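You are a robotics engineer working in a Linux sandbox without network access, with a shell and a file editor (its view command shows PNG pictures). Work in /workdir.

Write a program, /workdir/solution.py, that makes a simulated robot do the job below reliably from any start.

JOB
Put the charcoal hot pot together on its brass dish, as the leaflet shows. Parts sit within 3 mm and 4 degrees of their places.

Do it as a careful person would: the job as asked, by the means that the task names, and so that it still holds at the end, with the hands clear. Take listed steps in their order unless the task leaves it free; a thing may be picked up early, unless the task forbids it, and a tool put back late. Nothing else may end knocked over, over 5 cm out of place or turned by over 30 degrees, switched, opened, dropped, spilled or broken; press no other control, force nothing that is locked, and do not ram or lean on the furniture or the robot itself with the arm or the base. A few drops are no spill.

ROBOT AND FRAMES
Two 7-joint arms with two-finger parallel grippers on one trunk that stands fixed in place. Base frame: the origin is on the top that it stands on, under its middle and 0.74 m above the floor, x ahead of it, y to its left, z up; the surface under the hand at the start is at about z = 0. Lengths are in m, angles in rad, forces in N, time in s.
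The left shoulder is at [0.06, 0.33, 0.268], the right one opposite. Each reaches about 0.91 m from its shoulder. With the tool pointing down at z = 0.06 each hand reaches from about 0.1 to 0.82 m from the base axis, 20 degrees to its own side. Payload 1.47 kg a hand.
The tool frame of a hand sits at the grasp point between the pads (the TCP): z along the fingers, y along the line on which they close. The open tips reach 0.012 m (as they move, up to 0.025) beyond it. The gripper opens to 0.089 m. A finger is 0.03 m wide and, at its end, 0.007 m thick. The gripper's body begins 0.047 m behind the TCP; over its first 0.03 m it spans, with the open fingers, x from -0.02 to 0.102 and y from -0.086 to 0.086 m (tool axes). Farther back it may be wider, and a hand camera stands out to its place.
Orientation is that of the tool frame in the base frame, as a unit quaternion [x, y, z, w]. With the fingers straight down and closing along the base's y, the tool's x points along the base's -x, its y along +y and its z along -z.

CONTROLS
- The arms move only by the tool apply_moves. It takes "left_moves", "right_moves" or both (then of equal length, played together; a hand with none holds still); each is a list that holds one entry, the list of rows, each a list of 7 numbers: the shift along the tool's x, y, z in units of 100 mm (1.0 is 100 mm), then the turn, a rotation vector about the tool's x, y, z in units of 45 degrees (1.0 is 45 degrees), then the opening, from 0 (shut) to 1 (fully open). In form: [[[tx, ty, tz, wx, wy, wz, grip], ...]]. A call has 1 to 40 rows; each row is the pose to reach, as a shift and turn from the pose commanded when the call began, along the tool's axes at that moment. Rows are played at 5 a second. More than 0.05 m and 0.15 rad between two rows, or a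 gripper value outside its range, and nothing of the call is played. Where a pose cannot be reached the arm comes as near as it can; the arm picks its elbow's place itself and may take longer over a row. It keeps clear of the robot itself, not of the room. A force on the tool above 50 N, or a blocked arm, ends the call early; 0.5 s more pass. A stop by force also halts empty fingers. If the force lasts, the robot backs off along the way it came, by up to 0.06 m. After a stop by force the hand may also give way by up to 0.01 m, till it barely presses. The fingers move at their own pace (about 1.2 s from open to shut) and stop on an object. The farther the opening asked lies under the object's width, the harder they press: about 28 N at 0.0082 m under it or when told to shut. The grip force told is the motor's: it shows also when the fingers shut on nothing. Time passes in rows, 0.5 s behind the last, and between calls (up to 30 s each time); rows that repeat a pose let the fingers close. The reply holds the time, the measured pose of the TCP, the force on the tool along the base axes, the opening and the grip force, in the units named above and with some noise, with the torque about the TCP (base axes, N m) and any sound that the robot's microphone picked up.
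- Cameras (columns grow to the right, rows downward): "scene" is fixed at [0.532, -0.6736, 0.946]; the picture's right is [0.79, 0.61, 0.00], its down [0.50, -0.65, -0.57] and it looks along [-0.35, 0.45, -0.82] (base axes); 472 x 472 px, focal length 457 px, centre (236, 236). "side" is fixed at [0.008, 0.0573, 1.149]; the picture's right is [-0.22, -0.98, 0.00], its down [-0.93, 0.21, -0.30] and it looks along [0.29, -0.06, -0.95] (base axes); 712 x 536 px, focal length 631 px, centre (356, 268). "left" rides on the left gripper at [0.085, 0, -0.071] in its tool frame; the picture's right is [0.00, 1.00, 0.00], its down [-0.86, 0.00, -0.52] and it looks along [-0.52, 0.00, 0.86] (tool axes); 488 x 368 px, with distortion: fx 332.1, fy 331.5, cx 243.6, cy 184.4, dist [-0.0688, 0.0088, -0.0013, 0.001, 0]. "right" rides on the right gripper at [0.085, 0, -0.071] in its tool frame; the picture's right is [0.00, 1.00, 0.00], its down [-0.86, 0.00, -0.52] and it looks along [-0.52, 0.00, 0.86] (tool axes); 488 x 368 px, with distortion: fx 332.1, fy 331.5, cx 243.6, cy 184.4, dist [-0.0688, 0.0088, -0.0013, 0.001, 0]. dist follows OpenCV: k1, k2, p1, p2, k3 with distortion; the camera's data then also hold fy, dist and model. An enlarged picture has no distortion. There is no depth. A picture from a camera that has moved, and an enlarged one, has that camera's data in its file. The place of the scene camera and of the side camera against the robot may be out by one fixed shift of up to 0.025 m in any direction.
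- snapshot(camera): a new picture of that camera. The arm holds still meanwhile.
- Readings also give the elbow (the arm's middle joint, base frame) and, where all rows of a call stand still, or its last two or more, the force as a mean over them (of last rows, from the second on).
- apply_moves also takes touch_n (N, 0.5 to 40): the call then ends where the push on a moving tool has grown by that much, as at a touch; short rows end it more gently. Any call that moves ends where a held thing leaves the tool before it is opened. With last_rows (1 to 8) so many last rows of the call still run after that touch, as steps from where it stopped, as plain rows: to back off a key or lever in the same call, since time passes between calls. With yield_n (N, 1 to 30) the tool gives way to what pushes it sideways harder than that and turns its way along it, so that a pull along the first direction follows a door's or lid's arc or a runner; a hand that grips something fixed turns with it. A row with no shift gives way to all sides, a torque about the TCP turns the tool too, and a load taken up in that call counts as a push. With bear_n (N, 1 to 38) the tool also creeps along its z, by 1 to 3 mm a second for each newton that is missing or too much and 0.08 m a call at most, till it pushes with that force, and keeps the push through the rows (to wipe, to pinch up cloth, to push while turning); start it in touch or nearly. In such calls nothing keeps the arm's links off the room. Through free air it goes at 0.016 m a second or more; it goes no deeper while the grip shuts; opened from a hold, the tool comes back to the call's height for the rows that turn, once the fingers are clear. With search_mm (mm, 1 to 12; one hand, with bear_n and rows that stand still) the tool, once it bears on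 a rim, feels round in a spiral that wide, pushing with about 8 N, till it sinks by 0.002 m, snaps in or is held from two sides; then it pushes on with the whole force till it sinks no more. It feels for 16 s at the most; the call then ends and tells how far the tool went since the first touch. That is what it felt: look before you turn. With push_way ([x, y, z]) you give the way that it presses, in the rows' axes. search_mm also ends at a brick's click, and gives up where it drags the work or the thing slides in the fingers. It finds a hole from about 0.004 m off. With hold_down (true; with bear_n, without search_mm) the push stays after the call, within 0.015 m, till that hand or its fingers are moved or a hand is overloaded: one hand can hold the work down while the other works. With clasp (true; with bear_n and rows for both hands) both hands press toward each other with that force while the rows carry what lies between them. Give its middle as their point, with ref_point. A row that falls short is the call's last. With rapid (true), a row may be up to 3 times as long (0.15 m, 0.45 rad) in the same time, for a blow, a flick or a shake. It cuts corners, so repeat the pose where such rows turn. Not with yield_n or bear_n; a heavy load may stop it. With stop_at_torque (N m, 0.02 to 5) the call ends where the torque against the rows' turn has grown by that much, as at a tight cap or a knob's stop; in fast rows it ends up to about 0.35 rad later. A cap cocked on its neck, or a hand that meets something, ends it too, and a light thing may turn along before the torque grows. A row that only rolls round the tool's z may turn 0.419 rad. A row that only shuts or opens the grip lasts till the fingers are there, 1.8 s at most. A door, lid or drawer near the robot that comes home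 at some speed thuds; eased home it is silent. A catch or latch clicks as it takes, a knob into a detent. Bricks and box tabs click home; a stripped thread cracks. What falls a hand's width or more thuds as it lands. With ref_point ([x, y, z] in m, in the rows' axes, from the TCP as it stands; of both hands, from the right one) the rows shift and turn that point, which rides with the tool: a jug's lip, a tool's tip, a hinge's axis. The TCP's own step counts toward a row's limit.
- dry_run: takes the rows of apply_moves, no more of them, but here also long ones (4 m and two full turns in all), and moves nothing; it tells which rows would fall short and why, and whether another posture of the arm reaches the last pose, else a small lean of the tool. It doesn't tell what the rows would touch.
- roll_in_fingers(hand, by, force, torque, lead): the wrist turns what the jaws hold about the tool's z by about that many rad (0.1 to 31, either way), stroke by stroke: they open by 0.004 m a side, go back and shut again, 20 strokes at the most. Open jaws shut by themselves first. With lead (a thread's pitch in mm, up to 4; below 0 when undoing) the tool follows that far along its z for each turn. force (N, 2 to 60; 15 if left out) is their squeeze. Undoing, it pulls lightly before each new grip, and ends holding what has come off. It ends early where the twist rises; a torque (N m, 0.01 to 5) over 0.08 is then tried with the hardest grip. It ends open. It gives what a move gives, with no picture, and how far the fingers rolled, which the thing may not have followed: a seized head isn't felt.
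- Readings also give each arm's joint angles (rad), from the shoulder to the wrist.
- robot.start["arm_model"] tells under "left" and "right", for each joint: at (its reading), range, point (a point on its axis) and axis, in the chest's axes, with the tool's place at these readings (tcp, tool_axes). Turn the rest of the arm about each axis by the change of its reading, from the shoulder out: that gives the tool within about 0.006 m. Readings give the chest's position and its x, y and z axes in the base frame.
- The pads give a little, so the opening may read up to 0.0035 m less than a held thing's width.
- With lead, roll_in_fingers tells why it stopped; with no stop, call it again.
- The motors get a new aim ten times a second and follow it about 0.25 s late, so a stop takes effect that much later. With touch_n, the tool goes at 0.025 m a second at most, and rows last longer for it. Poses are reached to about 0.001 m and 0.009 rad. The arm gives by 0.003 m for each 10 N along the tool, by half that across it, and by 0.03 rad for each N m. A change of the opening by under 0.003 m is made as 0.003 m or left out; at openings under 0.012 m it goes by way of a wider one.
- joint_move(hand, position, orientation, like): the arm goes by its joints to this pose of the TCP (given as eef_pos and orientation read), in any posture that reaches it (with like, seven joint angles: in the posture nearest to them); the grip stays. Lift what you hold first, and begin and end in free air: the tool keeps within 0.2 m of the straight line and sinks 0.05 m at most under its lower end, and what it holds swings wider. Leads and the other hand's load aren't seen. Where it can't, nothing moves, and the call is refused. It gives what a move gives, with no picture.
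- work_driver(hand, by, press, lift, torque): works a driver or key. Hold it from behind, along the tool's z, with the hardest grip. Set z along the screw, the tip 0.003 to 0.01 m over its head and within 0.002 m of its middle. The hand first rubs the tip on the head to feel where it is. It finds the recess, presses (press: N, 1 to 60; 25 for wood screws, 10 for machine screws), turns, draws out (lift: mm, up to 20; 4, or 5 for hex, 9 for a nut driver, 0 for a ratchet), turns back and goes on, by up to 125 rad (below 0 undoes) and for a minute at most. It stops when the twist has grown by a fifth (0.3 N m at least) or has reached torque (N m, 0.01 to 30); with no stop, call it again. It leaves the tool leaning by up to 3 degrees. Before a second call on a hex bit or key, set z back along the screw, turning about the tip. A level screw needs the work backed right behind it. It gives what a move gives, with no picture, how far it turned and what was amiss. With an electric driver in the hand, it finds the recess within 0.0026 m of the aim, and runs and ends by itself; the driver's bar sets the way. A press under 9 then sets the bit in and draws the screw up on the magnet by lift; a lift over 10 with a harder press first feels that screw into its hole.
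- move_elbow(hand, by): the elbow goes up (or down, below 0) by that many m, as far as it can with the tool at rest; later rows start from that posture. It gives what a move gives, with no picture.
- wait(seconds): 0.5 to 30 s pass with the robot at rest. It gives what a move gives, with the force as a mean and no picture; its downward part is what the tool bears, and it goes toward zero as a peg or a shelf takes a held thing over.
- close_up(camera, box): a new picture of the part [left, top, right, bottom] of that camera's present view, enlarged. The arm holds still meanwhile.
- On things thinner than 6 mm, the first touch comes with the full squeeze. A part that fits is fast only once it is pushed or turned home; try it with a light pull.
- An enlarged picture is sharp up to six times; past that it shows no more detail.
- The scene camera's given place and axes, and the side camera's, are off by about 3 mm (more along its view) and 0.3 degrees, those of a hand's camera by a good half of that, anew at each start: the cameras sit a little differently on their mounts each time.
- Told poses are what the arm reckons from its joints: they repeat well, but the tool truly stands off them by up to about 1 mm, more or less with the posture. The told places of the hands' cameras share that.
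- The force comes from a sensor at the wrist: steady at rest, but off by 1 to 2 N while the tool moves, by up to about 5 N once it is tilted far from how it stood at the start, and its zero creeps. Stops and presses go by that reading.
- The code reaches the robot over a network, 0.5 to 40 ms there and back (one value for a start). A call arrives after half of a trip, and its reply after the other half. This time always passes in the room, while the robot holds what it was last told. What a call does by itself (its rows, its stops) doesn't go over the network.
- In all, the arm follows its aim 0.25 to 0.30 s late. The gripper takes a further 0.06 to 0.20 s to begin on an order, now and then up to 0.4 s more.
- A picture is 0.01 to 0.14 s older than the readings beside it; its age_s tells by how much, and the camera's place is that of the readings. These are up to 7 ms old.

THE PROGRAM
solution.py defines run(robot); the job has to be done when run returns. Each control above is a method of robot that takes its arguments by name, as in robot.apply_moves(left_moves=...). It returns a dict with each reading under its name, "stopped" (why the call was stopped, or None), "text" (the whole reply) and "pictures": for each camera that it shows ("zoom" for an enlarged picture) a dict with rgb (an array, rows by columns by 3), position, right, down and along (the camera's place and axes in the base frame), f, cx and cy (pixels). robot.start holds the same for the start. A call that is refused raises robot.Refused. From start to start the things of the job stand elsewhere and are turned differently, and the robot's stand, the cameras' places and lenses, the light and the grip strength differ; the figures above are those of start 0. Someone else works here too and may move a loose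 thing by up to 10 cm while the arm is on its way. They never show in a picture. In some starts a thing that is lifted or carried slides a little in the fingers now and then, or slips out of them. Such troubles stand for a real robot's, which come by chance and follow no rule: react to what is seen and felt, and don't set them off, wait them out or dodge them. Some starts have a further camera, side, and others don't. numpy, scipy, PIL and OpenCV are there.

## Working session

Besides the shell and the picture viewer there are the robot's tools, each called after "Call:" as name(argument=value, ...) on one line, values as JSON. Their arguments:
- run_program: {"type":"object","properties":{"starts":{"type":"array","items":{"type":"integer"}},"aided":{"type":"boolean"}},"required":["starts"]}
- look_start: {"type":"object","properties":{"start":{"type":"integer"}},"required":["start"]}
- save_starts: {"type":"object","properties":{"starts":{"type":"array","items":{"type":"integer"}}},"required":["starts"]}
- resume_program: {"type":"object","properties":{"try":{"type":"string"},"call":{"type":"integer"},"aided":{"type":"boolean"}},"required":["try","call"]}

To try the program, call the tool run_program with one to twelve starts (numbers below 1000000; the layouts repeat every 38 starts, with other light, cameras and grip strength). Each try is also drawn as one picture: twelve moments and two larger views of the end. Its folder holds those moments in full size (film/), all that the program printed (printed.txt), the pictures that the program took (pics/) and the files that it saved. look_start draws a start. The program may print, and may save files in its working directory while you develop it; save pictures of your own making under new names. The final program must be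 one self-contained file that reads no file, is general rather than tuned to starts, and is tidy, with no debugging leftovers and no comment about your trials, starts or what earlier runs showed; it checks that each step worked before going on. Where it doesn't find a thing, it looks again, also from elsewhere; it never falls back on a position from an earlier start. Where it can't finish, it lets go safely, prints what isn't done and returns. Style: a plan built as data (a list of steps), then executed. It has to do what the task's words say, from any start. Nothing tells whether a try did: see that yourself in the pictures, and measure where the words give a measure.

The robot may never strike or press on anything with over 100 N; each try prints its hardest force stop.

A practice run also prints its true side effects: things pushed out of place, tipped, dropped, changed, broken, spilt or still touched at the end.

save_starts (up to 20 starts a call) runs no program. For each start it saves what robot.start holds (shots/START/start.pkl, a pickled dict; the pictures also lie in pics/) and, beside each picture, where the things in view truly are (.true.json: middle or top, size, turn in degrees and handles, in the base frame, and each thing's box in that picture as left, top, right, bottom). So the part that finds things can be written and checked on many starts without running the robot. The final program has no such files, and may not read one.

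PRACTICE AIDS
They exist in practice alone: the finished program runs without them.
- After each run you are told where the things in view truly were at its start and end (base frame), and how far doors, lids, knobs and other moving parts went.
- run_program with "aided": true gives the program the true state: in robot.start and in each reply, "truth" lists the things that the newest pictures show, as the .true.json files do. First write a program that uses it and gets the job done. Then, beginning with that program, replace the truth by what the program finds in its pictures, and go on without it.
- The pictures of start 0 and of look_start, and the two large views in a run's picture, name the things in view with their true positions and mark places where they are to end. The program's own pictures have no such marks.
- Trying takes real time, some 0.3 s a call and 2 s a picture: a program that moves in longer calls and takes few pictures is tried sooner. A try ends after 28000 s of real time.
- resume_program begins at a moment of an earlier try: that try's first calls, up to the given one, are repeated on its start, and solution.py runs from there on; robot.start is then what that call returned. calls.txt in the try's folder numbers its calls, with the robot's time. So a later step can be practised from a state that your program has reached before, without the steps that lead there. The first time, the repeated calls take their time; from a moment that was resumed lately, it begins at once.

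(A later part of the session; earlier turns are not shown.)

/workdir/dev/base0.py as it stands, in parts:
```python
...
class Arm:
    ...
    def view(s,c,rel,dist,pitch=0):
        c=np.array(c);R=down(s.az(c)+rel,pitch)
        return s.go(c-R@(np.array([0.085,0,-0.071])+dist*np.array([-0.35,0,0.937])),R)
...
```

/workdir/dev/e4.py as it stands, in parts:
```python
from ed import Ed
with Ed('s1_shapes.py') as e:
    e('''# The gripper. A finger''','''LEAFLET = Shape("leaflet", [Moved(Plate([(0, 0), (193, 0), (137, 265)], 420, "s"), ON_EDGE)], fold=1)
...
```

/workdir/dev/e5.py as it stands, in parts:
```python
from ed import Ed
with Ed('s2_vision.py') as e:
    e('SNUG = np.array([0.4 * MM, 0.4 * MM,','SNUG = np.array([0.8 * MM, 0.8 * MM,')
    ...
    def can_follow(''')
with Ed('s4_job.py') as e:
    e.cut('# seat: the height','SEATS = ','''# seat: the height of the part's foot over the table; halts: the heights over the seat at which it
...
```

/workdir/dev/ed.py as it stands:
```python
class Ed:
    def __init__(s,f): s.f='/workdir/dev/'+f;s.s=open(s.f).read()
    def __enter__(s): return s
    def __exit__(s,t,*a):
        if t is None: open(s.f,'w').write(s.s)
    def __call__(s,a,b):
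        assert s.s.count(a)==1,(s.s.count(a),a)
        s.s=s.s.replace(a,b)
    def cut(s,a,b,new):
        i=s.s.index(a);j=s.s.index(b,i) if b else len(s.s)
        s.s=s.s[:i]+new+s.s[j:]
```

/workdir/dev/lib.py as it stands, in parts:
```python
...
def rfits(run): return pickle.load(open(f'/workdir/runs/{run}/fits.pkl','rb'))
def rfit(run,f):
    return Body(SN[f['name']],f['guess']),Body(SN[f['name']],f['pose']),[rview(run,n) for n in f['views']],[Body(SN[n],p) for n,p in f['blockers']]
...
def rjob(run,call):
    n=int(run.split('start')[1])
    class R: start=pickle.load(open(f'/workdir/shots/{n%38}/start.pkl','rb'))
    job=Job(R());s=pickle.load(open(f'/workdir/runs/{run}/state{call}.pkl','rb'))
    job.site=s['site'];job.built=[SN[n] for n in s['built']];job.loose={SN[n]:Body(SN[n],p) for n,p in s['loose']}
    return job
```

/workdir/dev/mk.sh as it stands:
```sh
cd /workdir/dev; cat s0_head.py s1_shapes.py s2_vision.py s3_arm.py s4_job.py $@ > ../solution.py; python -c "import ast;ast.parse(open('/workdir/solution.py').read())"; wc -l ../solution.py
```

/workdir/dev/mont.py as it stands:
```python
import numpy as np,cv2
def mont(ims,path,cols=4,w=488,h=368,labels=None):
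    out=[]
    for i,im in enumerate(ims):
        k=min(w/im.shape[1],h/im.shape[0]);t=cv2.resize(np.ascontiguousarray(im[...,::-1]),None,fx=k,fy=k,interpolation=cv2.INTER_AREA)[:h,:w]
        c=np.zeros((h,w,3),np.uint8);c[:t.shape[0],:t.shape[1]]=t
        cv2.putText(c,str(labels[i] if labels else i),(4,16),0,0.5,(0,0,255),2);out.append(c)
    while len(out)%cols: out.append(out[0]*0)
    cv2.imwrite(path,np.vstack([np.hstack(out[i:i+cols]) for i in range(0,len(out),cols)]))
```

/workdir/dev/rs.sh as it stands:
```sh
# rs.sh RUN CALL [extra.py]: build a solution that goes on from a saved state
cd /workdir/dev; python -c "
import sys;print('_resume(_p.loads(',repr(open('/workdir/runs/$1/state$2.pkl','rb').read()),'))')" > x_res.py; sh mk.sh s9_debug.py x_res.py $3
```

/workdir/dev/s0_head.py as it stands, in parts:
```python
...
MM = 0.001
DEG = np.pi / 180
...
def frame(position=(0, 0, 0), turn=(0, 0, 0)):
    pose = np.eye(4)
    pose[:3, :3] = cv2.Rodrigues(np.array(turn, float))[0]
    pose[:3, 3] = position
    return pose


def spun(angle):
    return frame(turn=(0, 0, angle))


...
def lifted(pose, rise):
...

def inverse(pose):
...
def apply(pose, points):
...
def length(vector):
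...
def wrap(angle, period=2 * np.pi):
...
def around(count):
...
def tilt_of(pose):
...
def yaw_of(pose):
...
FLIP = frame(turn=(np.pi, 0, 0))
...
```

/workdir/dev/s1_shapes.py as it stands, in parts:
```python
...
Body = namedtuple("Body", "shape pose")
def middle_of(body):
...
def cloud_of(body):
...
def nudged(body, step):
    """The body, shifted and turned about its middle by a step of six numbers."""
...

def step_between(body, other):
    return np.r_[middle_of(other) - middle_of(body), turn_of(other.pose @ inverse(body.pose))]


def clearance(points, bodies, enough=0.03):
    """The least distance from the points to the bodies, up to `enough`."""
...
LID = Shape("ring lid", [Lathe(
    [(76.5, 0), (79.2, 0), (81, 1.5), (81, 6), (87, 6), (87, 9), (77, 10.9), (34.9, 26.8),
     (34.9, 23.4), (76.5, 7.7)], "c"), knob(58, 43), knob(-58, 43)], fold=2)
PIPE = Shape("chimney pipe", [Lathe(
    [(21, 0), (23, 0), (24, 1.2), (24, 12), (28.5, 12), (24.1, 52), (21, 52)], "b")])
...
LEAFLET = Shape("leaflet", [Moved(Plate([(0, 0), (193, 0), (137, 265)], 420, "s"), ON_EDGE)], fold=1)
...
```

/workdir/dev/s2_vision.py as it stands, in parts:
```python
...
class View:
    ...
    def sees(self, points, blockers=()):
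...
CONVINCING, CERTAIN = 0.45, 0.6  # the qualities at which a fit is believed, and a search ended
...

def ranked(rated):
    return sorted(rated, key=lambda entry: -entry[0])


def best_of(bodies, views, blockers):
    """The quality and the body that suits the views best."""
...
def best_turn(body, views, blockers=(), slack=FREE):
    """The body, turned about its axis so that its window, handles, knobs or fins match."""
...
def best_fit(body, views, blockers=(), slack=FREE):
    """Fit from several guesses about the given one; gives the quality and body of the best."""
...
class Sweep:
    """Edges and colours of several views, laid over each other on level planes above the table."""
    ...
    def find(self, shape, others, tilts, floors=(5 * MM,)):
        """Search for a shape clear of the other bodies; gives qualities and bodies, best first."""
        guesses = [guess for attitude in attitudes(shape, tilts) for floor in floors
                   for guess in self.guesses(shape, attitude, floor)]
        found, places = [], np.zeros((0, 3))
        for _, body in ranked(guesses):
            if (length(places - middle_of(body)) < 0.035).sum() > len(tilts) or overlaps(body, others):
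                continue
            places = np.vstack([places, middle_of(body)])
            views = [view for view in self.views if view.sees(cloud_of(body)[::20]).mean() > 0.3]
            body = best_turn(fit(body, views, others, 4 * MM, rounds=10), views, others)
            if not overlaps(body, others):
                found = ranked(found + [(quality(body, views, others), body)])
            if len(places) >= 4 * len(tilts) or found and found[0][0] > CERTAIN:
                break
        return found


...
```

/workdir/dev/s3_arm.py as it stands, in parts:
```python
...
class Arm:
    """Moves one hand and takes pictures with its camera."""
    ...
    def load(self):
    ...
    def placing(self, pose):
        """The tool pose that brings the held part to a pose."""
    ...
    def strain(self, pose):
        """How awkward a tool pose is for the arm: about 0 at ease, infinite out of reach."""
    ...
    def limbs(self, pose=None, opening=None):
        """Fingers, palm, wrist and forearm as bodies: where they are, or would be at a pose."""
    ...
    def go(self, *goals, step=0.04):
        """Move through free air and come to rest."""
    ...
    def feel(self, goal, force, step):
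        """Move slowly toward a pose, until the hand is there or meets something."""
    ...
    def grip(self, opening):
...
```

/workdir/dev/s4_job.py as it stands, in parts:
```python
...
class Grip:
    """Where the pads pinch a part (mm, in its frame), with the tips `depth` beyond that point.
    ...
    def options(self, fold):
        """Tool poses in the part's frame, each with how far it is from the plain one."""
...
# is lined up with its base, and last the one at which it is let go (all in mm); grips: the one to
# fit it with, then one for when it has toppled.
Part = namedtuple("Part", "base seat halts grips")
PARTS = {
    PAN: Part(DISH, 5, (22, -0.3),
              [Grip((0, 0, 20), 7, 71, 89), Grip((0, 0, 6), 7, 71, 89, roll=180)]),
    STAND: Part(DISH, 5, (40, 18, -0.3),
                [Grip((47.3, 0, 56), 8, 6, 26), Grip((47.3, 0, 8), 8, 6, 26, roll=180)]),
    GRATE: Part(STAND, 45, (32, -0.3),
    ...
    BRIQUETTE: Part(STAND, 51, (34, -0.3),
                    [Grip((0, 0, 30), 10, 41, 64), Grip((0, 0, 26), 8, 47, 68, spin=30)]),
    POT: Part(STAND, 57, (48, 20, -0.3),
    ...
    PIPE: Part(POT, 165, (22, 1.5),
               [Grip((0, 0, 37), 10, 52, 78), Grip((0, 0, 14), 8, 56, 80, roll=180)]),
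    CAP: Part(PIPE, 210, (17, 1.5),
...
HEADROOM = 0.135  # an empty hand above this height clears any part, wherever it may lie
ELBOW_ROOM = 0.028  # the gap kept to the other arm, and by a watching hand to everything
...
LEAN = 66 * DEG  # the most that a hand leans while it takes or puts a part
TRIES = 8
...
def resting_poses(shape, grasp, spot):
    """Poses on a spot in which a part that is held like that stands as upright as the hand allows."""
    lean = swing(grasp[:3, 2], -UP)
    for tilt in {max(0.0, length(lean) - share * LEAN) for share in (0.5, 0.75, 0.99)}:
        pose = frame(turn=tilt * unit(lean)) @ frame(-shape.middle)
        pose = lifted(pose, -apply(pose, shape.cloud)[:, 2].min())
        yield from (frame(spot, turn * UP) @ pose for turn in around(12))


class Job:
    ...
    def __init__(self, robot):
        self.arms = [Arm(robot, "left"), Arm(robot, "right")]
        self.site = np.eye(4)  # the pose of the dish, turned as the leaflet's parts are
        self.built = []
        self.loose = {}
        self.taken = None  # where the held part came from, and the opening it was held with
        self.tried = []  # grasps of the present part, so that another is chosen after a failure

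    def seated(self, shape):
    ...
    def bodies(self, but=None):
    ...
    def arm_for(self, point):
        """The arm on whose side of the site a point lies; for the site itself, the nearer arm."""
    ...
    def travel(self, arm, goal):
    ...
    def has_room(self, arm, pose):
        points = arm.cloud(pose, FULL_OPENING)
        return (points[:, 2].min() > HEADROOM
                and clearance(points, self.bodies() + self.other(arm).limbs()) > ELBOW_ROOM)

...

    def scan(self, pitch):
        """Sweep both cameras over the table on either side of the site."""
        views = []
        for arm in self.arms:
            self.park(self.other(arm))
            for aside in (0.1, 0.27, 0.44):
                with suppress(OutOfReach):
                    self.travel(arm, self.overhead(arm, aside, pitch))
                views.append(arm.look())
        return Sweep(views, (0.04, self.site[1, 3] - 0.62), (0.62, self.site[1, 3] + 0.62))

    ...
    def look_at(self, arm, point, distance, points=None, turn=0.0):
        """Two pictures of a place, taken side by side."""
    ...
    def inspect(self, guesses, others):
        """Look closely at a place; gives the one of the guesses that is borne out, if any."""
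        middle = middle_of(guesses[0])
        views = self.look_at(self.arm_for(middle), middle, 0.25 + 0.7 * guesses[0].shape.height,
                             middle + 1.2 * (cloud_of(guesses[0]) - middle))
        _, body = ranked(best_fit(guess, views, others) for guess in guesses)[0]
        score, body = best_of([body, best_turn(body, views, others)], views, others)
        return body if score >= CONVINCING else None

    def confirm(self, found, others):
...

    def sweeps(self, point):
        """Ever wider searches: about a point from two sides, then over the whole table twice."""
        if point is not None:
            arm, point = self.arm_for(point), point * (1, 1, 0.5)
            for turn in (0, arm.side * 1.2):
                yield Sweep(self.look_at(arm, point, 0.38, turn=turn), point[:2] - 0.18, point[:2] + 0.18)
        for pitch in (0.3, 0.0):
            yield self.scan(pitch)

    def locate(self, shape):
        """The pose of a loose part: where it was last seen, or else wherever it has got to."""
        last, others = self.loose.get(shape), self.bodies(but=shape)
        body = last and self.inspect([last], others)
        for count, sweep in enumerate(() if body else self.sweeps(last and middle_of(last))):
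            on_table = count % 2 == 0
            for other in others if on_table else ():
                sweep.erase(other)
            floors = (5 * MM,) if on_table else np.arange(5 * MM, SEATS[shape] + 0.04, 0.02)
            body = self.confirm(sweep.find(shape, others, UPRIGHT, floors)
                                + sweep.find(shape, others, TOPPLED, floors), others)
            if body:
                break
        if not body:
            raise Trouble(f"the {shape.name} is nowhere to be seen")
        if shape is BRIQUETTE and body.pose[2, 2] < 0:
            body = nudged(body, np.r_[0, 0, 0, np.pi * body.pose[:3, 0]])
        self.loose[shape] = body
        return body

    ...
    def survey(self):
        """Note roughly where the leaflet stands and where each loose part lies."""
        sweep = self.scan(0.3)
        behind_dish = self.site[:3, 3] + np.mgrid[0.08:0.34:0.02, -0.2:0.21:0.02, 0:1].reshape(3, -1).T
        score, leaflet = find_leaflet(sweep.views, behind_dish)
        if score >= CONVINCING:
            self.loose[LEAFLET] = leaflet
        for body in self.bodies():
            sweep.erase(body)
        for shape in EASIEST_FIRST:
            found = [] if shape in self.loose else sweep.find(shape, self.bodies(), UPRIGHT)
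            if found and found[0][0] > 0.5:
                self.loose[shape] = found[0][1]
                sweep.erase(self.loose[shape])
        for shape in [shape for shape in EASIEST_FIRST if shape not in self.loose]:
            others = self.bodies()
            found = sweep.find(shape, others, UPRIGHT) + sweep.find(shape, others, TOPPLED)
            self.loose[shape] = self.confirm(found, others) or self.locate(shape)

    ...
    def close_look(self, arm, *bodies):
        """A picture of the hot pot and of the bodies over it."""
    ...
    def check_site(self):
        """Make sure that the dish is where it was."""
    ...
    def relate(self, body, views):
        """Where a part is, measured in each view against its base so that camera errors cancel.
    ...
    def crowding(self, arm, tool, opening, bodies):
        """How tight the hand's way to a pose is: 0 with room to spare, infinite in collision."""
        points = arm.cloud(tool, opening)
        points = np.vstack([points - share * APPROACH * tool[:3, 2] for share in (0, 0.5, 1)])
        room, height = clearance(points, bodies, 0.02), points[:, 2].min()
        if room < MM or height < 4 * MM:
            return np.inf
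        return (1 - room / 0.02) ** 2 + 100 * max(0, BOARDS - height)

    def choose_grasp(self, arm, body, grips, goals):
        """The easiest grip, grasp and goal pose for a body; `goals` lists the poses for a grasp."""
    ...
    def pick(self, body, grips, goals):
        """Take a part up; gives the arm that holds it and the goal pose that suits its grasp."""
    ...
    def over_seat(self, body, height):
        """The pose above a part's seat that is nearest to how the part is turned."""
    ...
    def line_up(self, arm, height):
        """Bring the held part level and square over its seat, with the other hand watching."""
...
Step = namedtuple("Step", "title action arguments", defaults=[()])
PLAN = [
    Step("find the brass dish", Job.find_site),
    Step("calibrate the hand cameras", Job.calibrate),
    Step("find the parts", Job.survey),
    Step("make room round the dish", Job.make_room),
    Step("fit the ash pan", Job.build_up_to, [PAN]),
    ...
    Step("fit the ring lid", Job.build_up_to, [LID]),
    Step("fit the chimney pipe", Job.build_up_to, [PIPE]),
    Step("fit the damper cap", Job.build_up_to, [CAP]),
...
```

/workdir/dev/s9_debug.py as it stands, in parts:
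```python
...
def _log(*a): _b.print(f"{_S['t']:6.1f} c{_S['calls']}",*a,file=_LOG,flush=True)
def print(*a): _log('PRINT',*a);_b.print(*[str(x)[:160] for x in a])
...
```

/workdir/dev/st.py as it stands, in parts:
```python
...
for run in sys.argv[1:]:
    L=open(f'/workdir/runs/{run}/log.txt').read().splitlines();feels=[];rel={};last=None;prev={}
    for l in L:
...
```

```bash
cd /workdir/dev && python - <<'EOF'
from ed import Ed
with Ed('s2_vision.py') as e:
    e('''def ranked(rated):''','''def showing(body, views, blockers):
    """The views that show a fair share of the body."""
    return [view for view in views if view.sees(cloud_of(body)[::10], blockers).mean() > 0.3]


def ranked(rated):''')
    e("views = [view for view in self.views if view.sees(cloud_of(body)[::20]).mean() > 0.3]","views = showing(body, self.views, others)")
with Ed('s1_shapes.py') as e:
    e('''def step_between(''','''def turned_over(body):
    return nudged(body, np.r_[0, 0, 0, np.pi * body.pose[:3, 1]])


def step_between(''')
with Ed('s4_job.py') as e:
    e('''        _, body = ranked(best_fit(guess, views, others) for guess in guesses)[0]
        score, body = best_of([body, best_turn(body, views, others)], views, others)
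        return body if score >= CONVINCING else None
''','''        fits = ranked(best_fit(guess, views, others) for guess in guesses)
        fits.append(best_fit(turned_over(fits[0][1]), views, others))
        _, body = ranked((score + 0.03 * body.pose[2, 2], body) for score, body in fits)[0]
        score, body = best_of([body, best_turn(body, views, others)], views, others)
        return body if score >= CONVINCING and showing(body, views, others) else None
''')
    e("body = nudged(body, np.r_[0, 0, 0, np.pi * body.pose[:3, 0]])","body = turned_over(body)")
    e('''    def scan(self, pitch):
        """Sweep both cameras over the table on either side of the site."""''','''    def scan(self, pitch=0.3, near=0.04, far=0.62, wide=0.62):
        """Sweep both cameras over the table on either side of the site."""''')
    e("Sweep(views, (0.04, self.site[1, 3] - 0.62), (0.62, self.site[1, 3] + 0.62))","Sweep(views, (near, self.site[1, 3] - wide), (far, self.site[1, 3] + wide))")
    e.cut('    def sweeps(','    def locate(','''    def sweeps(self, point):
        """Ever wider searches: twice about a point, over the table's middle, its back and its front."""
        if point is not None:
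            arm, point = self.arm_for(point), point * (1, 1, 0.5)
            for turn in itertools.islice(self.search_turns, 2):
                views = self.look_at(arm, point, 0.38, turn=arm.side * turn)
                yield Sweep(views, point[:2] - 0.18, point[:2] + 0.18)
        yield self.scan()
        yield self.scan(0.85, 0.4, 0.8, 0.75)
        yield self.scan(0.0, -0.1, 0.45, 0.75)

''')
    e('''            for turn in itertools.islice(self.search_turns, 2):''','''            for turn in (0, next(self.search_turns)):''')
    e('''        self.tried = []''','''        self.wall = np.inf  # how far ahead the table ends
        self.search_turns = itertools.cycle([1.2, -1.2, 1.9, -0.6])
        self.tried = []''')
    e("on_table = count % 2 == 0","on_table = count != 1  # the second search also looks on top of things")
    e('''            self.loose[LEAFLET] = leaflet
''','''            self.loose[LEAFLET], self.wall = leaflet, cloud_of(leaflet)[:, 0].max() + 0.01
''')
    e("return (points[:, 2].min() > HEADROOM\n","return (points[:, 2].min() > HEADROOM and points[:, 0].max() < self.wall - ELBOW_ROOM\n")
    e("        room, height = clearance(points, bodies, 0.02), points[:, 2].min()\n","        room = min(clearance(points, bodies, 0.02), self.wall - points[:, 0].max())\n        height = points[:, 2].min()\n")
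    e("for share in (0.5, 0.75, 0.99)","for share in (0.1, 0.5, 0.75, 0.99)")
    e("Grip((0, 0, 6), 7, 71, 89, roll=180)]","Grip((0, 0, 6), 7, 71, 89, roll=180),\n               Grip((26, 0, 13), 9, 26, 48, roll=90)]")
    e("Grip((47.3, 0, 8), 8, 6, 26, roll=180)]","Grip((47.3, 0, 8), 8, 6, 26, roll=180),\n                 Grip((40, 0, 31), 9, 62, 84, roll=90)]")
    e("Grip((0, 0, 26), 8, 47, 68, spin=30)]","Grip((0, 0, 26), 8, 47, 68, spin=30),\n                     Grip((1, 0, 20), 9, 40, 62, roll=90)]")
    e("Grip((0, 0, 14), 8, 56, 80, roll=180)]","Grip((0, 0, 14), 8, 56, 80, roll=180),\n                Grip((14, 0, 26), 9, 52, 74, roll=90)]")
    e("then one for when it has toppled","then those for when it has toppled")
EOF
cat > x7.py <<'EOF'
from lib import *
Arm.can_follow=lambda *a:True
for run,call,pos in(('020_start10',423,(.533,-.043)),('020_start1',None,(.722,.358)),('020_start15',None,(.72,.337))):
    call=call or int([l for l in open(f'/workdir/runs/{run}/log.txt') if 'STEP fit the chimney' in l][0].split()[1][1:])
    job=rjob(run,call);arm=job.arms[0];job.wall=cloud_of(job.loose[LEAFLET])[:,0].max()+.01
    for d in (0,.3,np.pi):
        p=spun(d)@frame(turn=(96*DEG,0,0))@frame(-PIPE.middle);p=frame((*pos,0))@lifted(p,-apply(p,PIPE.cloud)[:,2].min());t=time.time()
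        spot=job.site[:3,3]+(-.04,.27,0)
        c=job.choose_grasp(arm,Body(PIPE,p),PARTS[PIPE].grips,lambda g:resting_poses(PIPE,g,spot))
        print(run,round(job.wall,3),f'g{PARTS[PIPE].grips.index(c[0])} {tilt_of(p@c[1]@FLIP)/DEG:.0f}/{tilt_of(c[2]@c[1]@FLIP)/DEG:.0f}->{tilt_of(c[2])/DEG:.0f} {time.time()-t:.0f}s' if c else 'none')
run='020_start10';F=[f for f in rfits(run) if f['name']=='chimney pipe' and f['q']>.45][-1]
g,b,vs,bl=rfit(run,F);print(F['q'],best_fit(turned_over(b),vs,bl)[0])
# does turning over ever win for a part that stands upright?
for run in('019_start0','019_start20'):
  for F in rfits(run):
    if len(F['views'])==2 and F['name']!='hot pot':
        g,b,vs,bl=rfit(run,F);print(F['name'].split()[-1],round(F['q'],2),round(best_fit(turned_over(b),vs,bl)[0],2),len(showing(b,vs,bl)),end='; ')
EOF
python x7.py
```

```text
020_start10 0.754 none
020_start10 0.754 none
020_start10 0.754 none
020_start1 0.755 none
020_start1 0.755 none
020_start1 0.755 none
020_start15 0.744 none
020_start15 0.744 none
020_start15 0.744 none
0.4996895933742582 0.7670172842984727
pan 0.57 0.42 2; stand 0.54 0.43 2; grate 0.84 0.17 2; briquette 0.65 0.66 2; briquette 0.01 0.02 2; briquette 0.7 0.7 2; briquette 0.7 0.7 2; pot 0.74 0.24 2; divider 0.7 0.22 2; lid 0.7 0.15 2; pipe 0.55 0.29 2; cap 0.77 0.17 2; pan 0.67 0.43 2; pan 0.67 0.43 2; pan 0.19 0.25 2; pan 0.74 0.45 2; stand 0.7 0.55 2; grate 0.76 0.11 2; briquette 0.65 0.65 2; pot 0.82 0.26 2; divider 0.69 0.26 2; divider 0.69 0.25 2; divider 0.68 0.23 2; lid 0.63 0.21 2; pipe 0.63 0.31 2; cap 0.67 0.18 2; 
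```

```bash
cd /workdir/dev && cat > x_lid.py <<'EOF'

def _truth(job):
    job.close_look(job.arms[0]);T=_S['truth']
    return np.array([[*np.multiply(T[n]['centre'][:2],1000),T[n]['yaw']] for n in('copper hot pot','copper ring lid')])
def lid_cycles(job):
    job.check_site();body=job.locate(LID)
    arm,seat=job.pick(body,PARTS[LID].grips[:1],lambda g:[job.seated(LID).pose@spun(t) for t in around(2)])
    job.travel(arm,arm.placing(lifted(seat,.07)));job.line_up(arm,.07)
    arm.feel(arm.placing(job.over_seat(arm.load(),.016)),4,5*MM)
    for k in range(60):
        h=(-.3,.8,1.8)[k%3]
        job.line_up(arm,.016);a=_truth(job)
        arm.feel(arm.placing(job.over_seat(arm.load(),h*MM)),4,2*MM);F=_S['last'][arm.name+'_ft_force'];b=_truth(job)
        held,at=arm.held,arm.pose
        arm.grip(arm.opening+9*MM);c=_truth(job);arm.held=None
        r=job.relate(job.seated(LID),[job.close_look(x) for x in job.arms]);e=inverse(job.over_seat(r,0))@r.pose
        _log('CYC',h,'down',wrap(b-a,360).round().astype(int).ravel().tolist(),'open',wrap(c-b,360).round().astype(int).ravel().tolist(),'err',round(length(e[:3,3])*1000,1),round(yaw_of(e)/DEG,1),'Fz',F[2])
        arm.go(lifted(at,-max(h,0)*MM),step=.01);arm.grip(0);arm.held=held;arm.go(lifted(arm.pose,.016),step=.01)
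PLAN[:]=[Step(PLAN[0].title,lid_cycles)];TRIES=1
EOF
sh rs.sh 020_start10 387 x_lid.py
```

```text
1765 ../solution.py
```

Call:
resume_program(try="020_start10", call=387, aided=true)

```text
start 10: the program ran to its end; ended at 1210 s after 420 calls; force stops 3, the hardest at 50 N; side effects: none; picture: runs/021_start10/film.png
truly, at the start (base frame, m): brass dish middle [0.312, -0.206, 0.01], turned -114.0 degrees; ash pan middle [0.152, -0.015, 0.013], turned -147.0 degrees; brass fire stand middle [0.224, 0.156, 0.041], turned 92.0 degrees; iron grate middle [0.219, -0.423, 0.025], turned -83.0 degrees; charcoal briquette middle [0.303, 0.029, 0.03], turned 139.0 degrees; copper hot pot middle [0.448, 0.236, 0.07], turned 91.0 degrees; broth divider middle [0.161, -0.585, 0.029], turned -130.0 degrees; copper ring lid middle [0.472, -0.595, 0.031], turned 133.0 degrees; chimney pipe middle [0.467, -0.009, 0.036], turned -34.0 degrees; damper cap middle [0.418, -0.378, 0.027], turned 3.0 degrees; hot pot leaflet middle [0.646, -0.165, 0.133], turned -90.0 degrees; cream board middle [0.335, -0.51, 0.005], turned -83.0 degrees; white board middle [0.36, 0.142, 0.005], turned -91.0 degrees
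truly, at the end (base frame, m): brass dish middle [0.314, -0.204, 0.01], turned -113.0 degrees; ash pan middle [0.314, -0.204, 0.018], turned -146.0 degrees; brass fire stand middle [0.316, -0.203, 0.036], turned 67.0 degrees; iron grate middle [0.316, -0.202, 0.06], turned -26.0 degrees; charcoal briquette middle [0.317, -0.202, 0.071], turned 73.0 degrees; copper hot pot middle [0.316, -0.203, 0.117], turned 81.0 degrees; broth divider middle [0.329, -0.193, 0.094], turned -48.0 degrees; copper ring lid middle [0.316, -0.206, 0.149], turned 83.0 degrees; chimney pipe middle [0.467, -0.01, 0.036], turned -34.0 degrees; damper cap middle [0.418, -0.378, 0.027], turned 3.0 degrees; white board middle [0.36, 0.142, 0.005], turned -91.0 degrees; cream board middle [0.335, -0.51, 0.005], turned -83.0 degrees; bamboo tray middle [0.528, 0.5, 0.011], turned -90.0 degrees
fit the ring lid: the right hand fell short
Not done: fit the ring lid
robot 1210s real 1665s cpu 216s pics 224
```

```bash
cd /workdir/runs && grep -E "CYC|STOP|SHORT|PRINT" 021_start10/log.txt | cut -c8-190 | sed 's/, /,/g'; grep -v fit# 021_start10/log.txt | tail -22 | cut -c8-150
```

```text
c35 CYC -0.3 down [0,0,0,0,1,0] open [0,2,-2,1,0,-1] err 2.1 0.8 Fz -1.2
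c48 CYC 0.8 down [0,0,0,1,0,0] open [0,0,-1,1,0,0] err 2.1 0.4 Fz -1.9
c50    STOP stopped in row 3 (right hand): the force on the tool passed its limit at 50 N (the readings are from after the stop); the commanded pose is now the measured one None
c64 CYC 1.8 down [0,0,0,-1,1,0] open [0,1,0,0,0,0] err 0.2 0.3 Fz -1.7
c77 CYC -0.3 down [0,0,0,2,-1,0] open [0,0,0,0,1,0] err 2.0 -0.2 Fz -0.2
c90 CYC 0.8 down [0,0,0,-1,0,0] open [0,0,0,0,0,0] err 0.3 0.0 Fz -1.9
c103 CYC 1.8 down [0,0,0,0,-2,0] open [0,0,0,1,0,0] err 1.0 -0.5 Fz -1.7
c116    STOP stopped in row 2 (right hand): the force on the tool passed its limit at 50 N (the readings are from after the stop); the commanded pose is now the measured one None
c119 CYC -0.3 down [0,0,0,-1,2,0] open [1,2,0,0,0,2] err 1.9 1.6 Fz -1.9
c135 CYC 0.8 down [0,0,0,-1,0,0] open [0,0,0,0,0,0] err 0.6 0.0 Fz -1.9
c151 CYC 1.8 down [0,0,0,-1,-1,0] open [0,0,0,0,0,1] err 0.6 0.0 Fz -1.7
c164 CYC -0.3 down [0,0,0,-2,1,3] open [0,0,0,1,1,0] err 2.1 3.8 Fz -0.2
c183 CYC 0.8 down [0,0,0,1,-1,0] open [0,0,0,1,2,0] err 1.8 0.1 Fz -2.0
c199 CYC 1.8 down [0,0,0,0,0,-1] open [-2,1,0,-3,4,1] err 2.2 0.2 Fz -1.8
c212 CYC -0.3 down [0,0,0,0,0,-1] open [0,0,0,1,2,0] err 1.8 -0.2 Fz -1.7
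c225 CYC 0.8 down [0,0,0,0,0,0] open [0,0,0,1,1,0] err 1.4 -0.2 Fz -1.8
c238 CYC 1.8 down [0,0,0,0,-1,0] open [0,0,0,0,0,0] err 0.2 0.0 Fz -1.8
c251 CYC -0.3 down [0,0,0,1,0,0] open [0,1,0,0,3,1] err 2.0 1.0 Fz -1.8
c264 CYC 0.8 down [0,0,0,0,0,0] open [0,0,0,0,0,0] err 0.4 0.1 Fz -1.4
c277 CYC 1.8 down [0,0,0,0,-1,0] open [0,0,0,0,0,0] err 0.4 0.1 Fz -1.6
c293 CYC -0.3 down [0,0,0,0,-1,-1] open [0,0,0,1,2,0] err 0.7 -0.2 Fz -1.5
c295    STOP stopped in row 1 (right hand): the force on the tool passed its limit at 50 N (the readings are from after the stop); the commanded pose is now the measured one None
c312 CYC 0.8 down [0,0,0,-1,0,0] open [0,0,0,0,0,0] err 0.1 -0.3 Fz -1.7
c328 CYC 1.8 down [0,0,0,0,1,1] open [0,0,0,0,0,-1] err 0.2 -0.1 Fz -1.6
c341 CYC -0.3 down [0,0,0,-1,1,0] open [0,0,0,0,0,0] err 0.8 -0.0 Fz -0.6
c354 CYC 0.8 down [0,0,0,0,0,0] open [0,0,0,0,0,0] err 0.2 0.1 Fz -1.8
c367 CYC 1.8 down [0,0,0,-1,-1,0] open [0,0,0,1,0,0] err 0.2 -0.1 Fz -1.8
c380 CYC -0.3 down [1,3,2,1,1,0] open [0,0,0,0,-1,-1] err 2.1 -3.0 Fz -0.2
c396 CYC 0.8 down [0,0,0,0,0,-1] open [-1,0,0,-3,2,2] err 6.5 1.7 Fz -1.6
c412 CYC 1.8 down [0,0,0,0,-1,0] open [0,0,0,1,-1,1] err 1.2 0.4 Fz -1.6
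c413 PRINT fit the ring lid: the right hand fell short
c418 PRINT Not done: fit the ring lid
c380 CYC -0.3 down [1, 3, 2, 1, 1, 0] open [0, 0, 0, 0, -1, -1] err 2.1 -3.0 Fz -0.2
c382   grip right 0 0.0173
c385   relate ring lid [-2.4 -0.1 15.9] tilt 0.0 yaw -2.9
c388   relate ring lid [ 0.8 -0.2 15.7] tilt 0.4 yaw 0.2
c391   feel None left [-0.2 -0.1 -0.1] F [0.1, 0.1, -1.6] None
c393   grip right 0.0263 0.0265
c396   relate ring lid [1.6 3.9 4.9] tilt 3.8 yaw 1.7
c396 CYC 0.8 down [0, 0, 0, 0, 0, -1] open [-1, 0, 0, -3, 2, 2] err 6.5 1.7 Fz -1.6
c398   grip right 0 0.0173
c401   relate ring lid [ 0.7  3.4 20.4] tilt 2.8 yaw 0.9
c404   relate ring lid [ 0.1 -0.7 16.4] tilt 0.4 yaw 0.5
c407   feel None left [ 0.3  0.1 -0. ] F [-0.1, 0.2, -1.6] None
c409   grip right 0.0263 0.0259
c412   relate ring lid [-1.1 -0.5  0.1] tilt 0.2 yaw 0.4
c412 CYC 1.8 down [0, 0, 0, 0, -1, 0] open [0, 0, 0, 1, -1, 1] err 1.2 0.4 Fz -1.6
c413 PRINT fit the ring lid: the right hand fell short
c413  TRUE dish[0, 0, 10]y-113t0 pan[0, 0, 18]y-146t0 stand[2, 1, 36]y67t0 grate[2, 2, 60]y-26t0 briquette[3, 2, 71]y73t0 pot[2, 1, 117]y81t0 d
c416   park left [ 0.61 -0.62 -0.24  2.35 -0.27  1.14  0.48]
c418   park right [-0.33 -0.21 -0.43  1.99  0.13  1.13 -0.8 ]
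c418   park left [ 0.61 -0.62 -0.24  2.35 -0.27  1.14  0.48]
c418   park right [-0.33 -0.21 -0.43  1.99  0.13  1.13 -0.8 ]
c418 PRINT Not done: fit the ring lid
```

```bash
cd /workdir/dev && cat > x8.py <<'EOF'
from lib import *
from collections import Counter
for run,call,pos in(('020_start10',423,(.533,-.043)),('020_start15',None,(.72,.337))):
    call=call or int([l for l in open(f'/workdir/runs/{run}/log.txt') if 'STEP fit the chimney' in l][0].split()[1][1:])
    job=rjob(run,call);arm=job.arms[0];job.wall=cloud_of(job.loose[LEAFLET])[:,0].max()+.01
    p=frame(turn=(96*DEG,0,0))@frame(-PIPE.middle);p=frame((*pos,0))@lifted(p,-apply(p,PIPE.cloud)[:,2].min());body=Body(PIPE,p)
    grip=PARTS[PIPE].grips[2];others=job.bodies(but=PIPE);C=Counter();spot=job.site[:3,3]+(-.04,.27,0)
    for g,odd in grip.options(0):
        tool=p@g
        if tilt_of(tool@FLIP)>LEAN: continue
        if arm.strain(tool)==np.inf: C['strain']+=1;continue
        if clearance(cloud_of(body),arm.limbs(tool,grip.opening),MM)<.3*MM: C['self']+=1;continue
        if job.crowding(arm,tool,grip.opening,others)==np.inf: C['crowd']+=1;continue
        C['ok']+=1;G=g
    print(C,[(b.shape.name,middle_of(b).round(2)) for b in job.loose.values()])
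    if C['ok']: print(sorted({(round(tilt_of(q)/DEG),job.crowding(arm,q@G,.059,others)<9) for q in resting_poses(PIPE,G,spot) if arm.strain(q@G)<9}))
EOF
python x8.py
```

```text
Counter({'ok': 140, 'strain': 122, 'crowd': 90}) [('leaflet', array([ 0.55, -0.17,  0.13])), ('damper cap', array([ 0.42, -0.38,  0.02])), ('chimney pipe', array([ 0.47, -0.01,  0.04]))]
[(25, False), (40, False), (40, np.True_), (57, np.True_), (83, True)]
Counter({'strain': 289, 'crowd': 61, 'ok': 2}) [('leaflet', array([ 0.54, -0.07,  0.13])), ('damper cap', array([ 0.45, -0.23,  0.03])), ('chimney pipe', array([0.49, 0.11, 0.04]))]
[(25, False), (40, False), (40, np.True_), (57, True), (83, True)]
```

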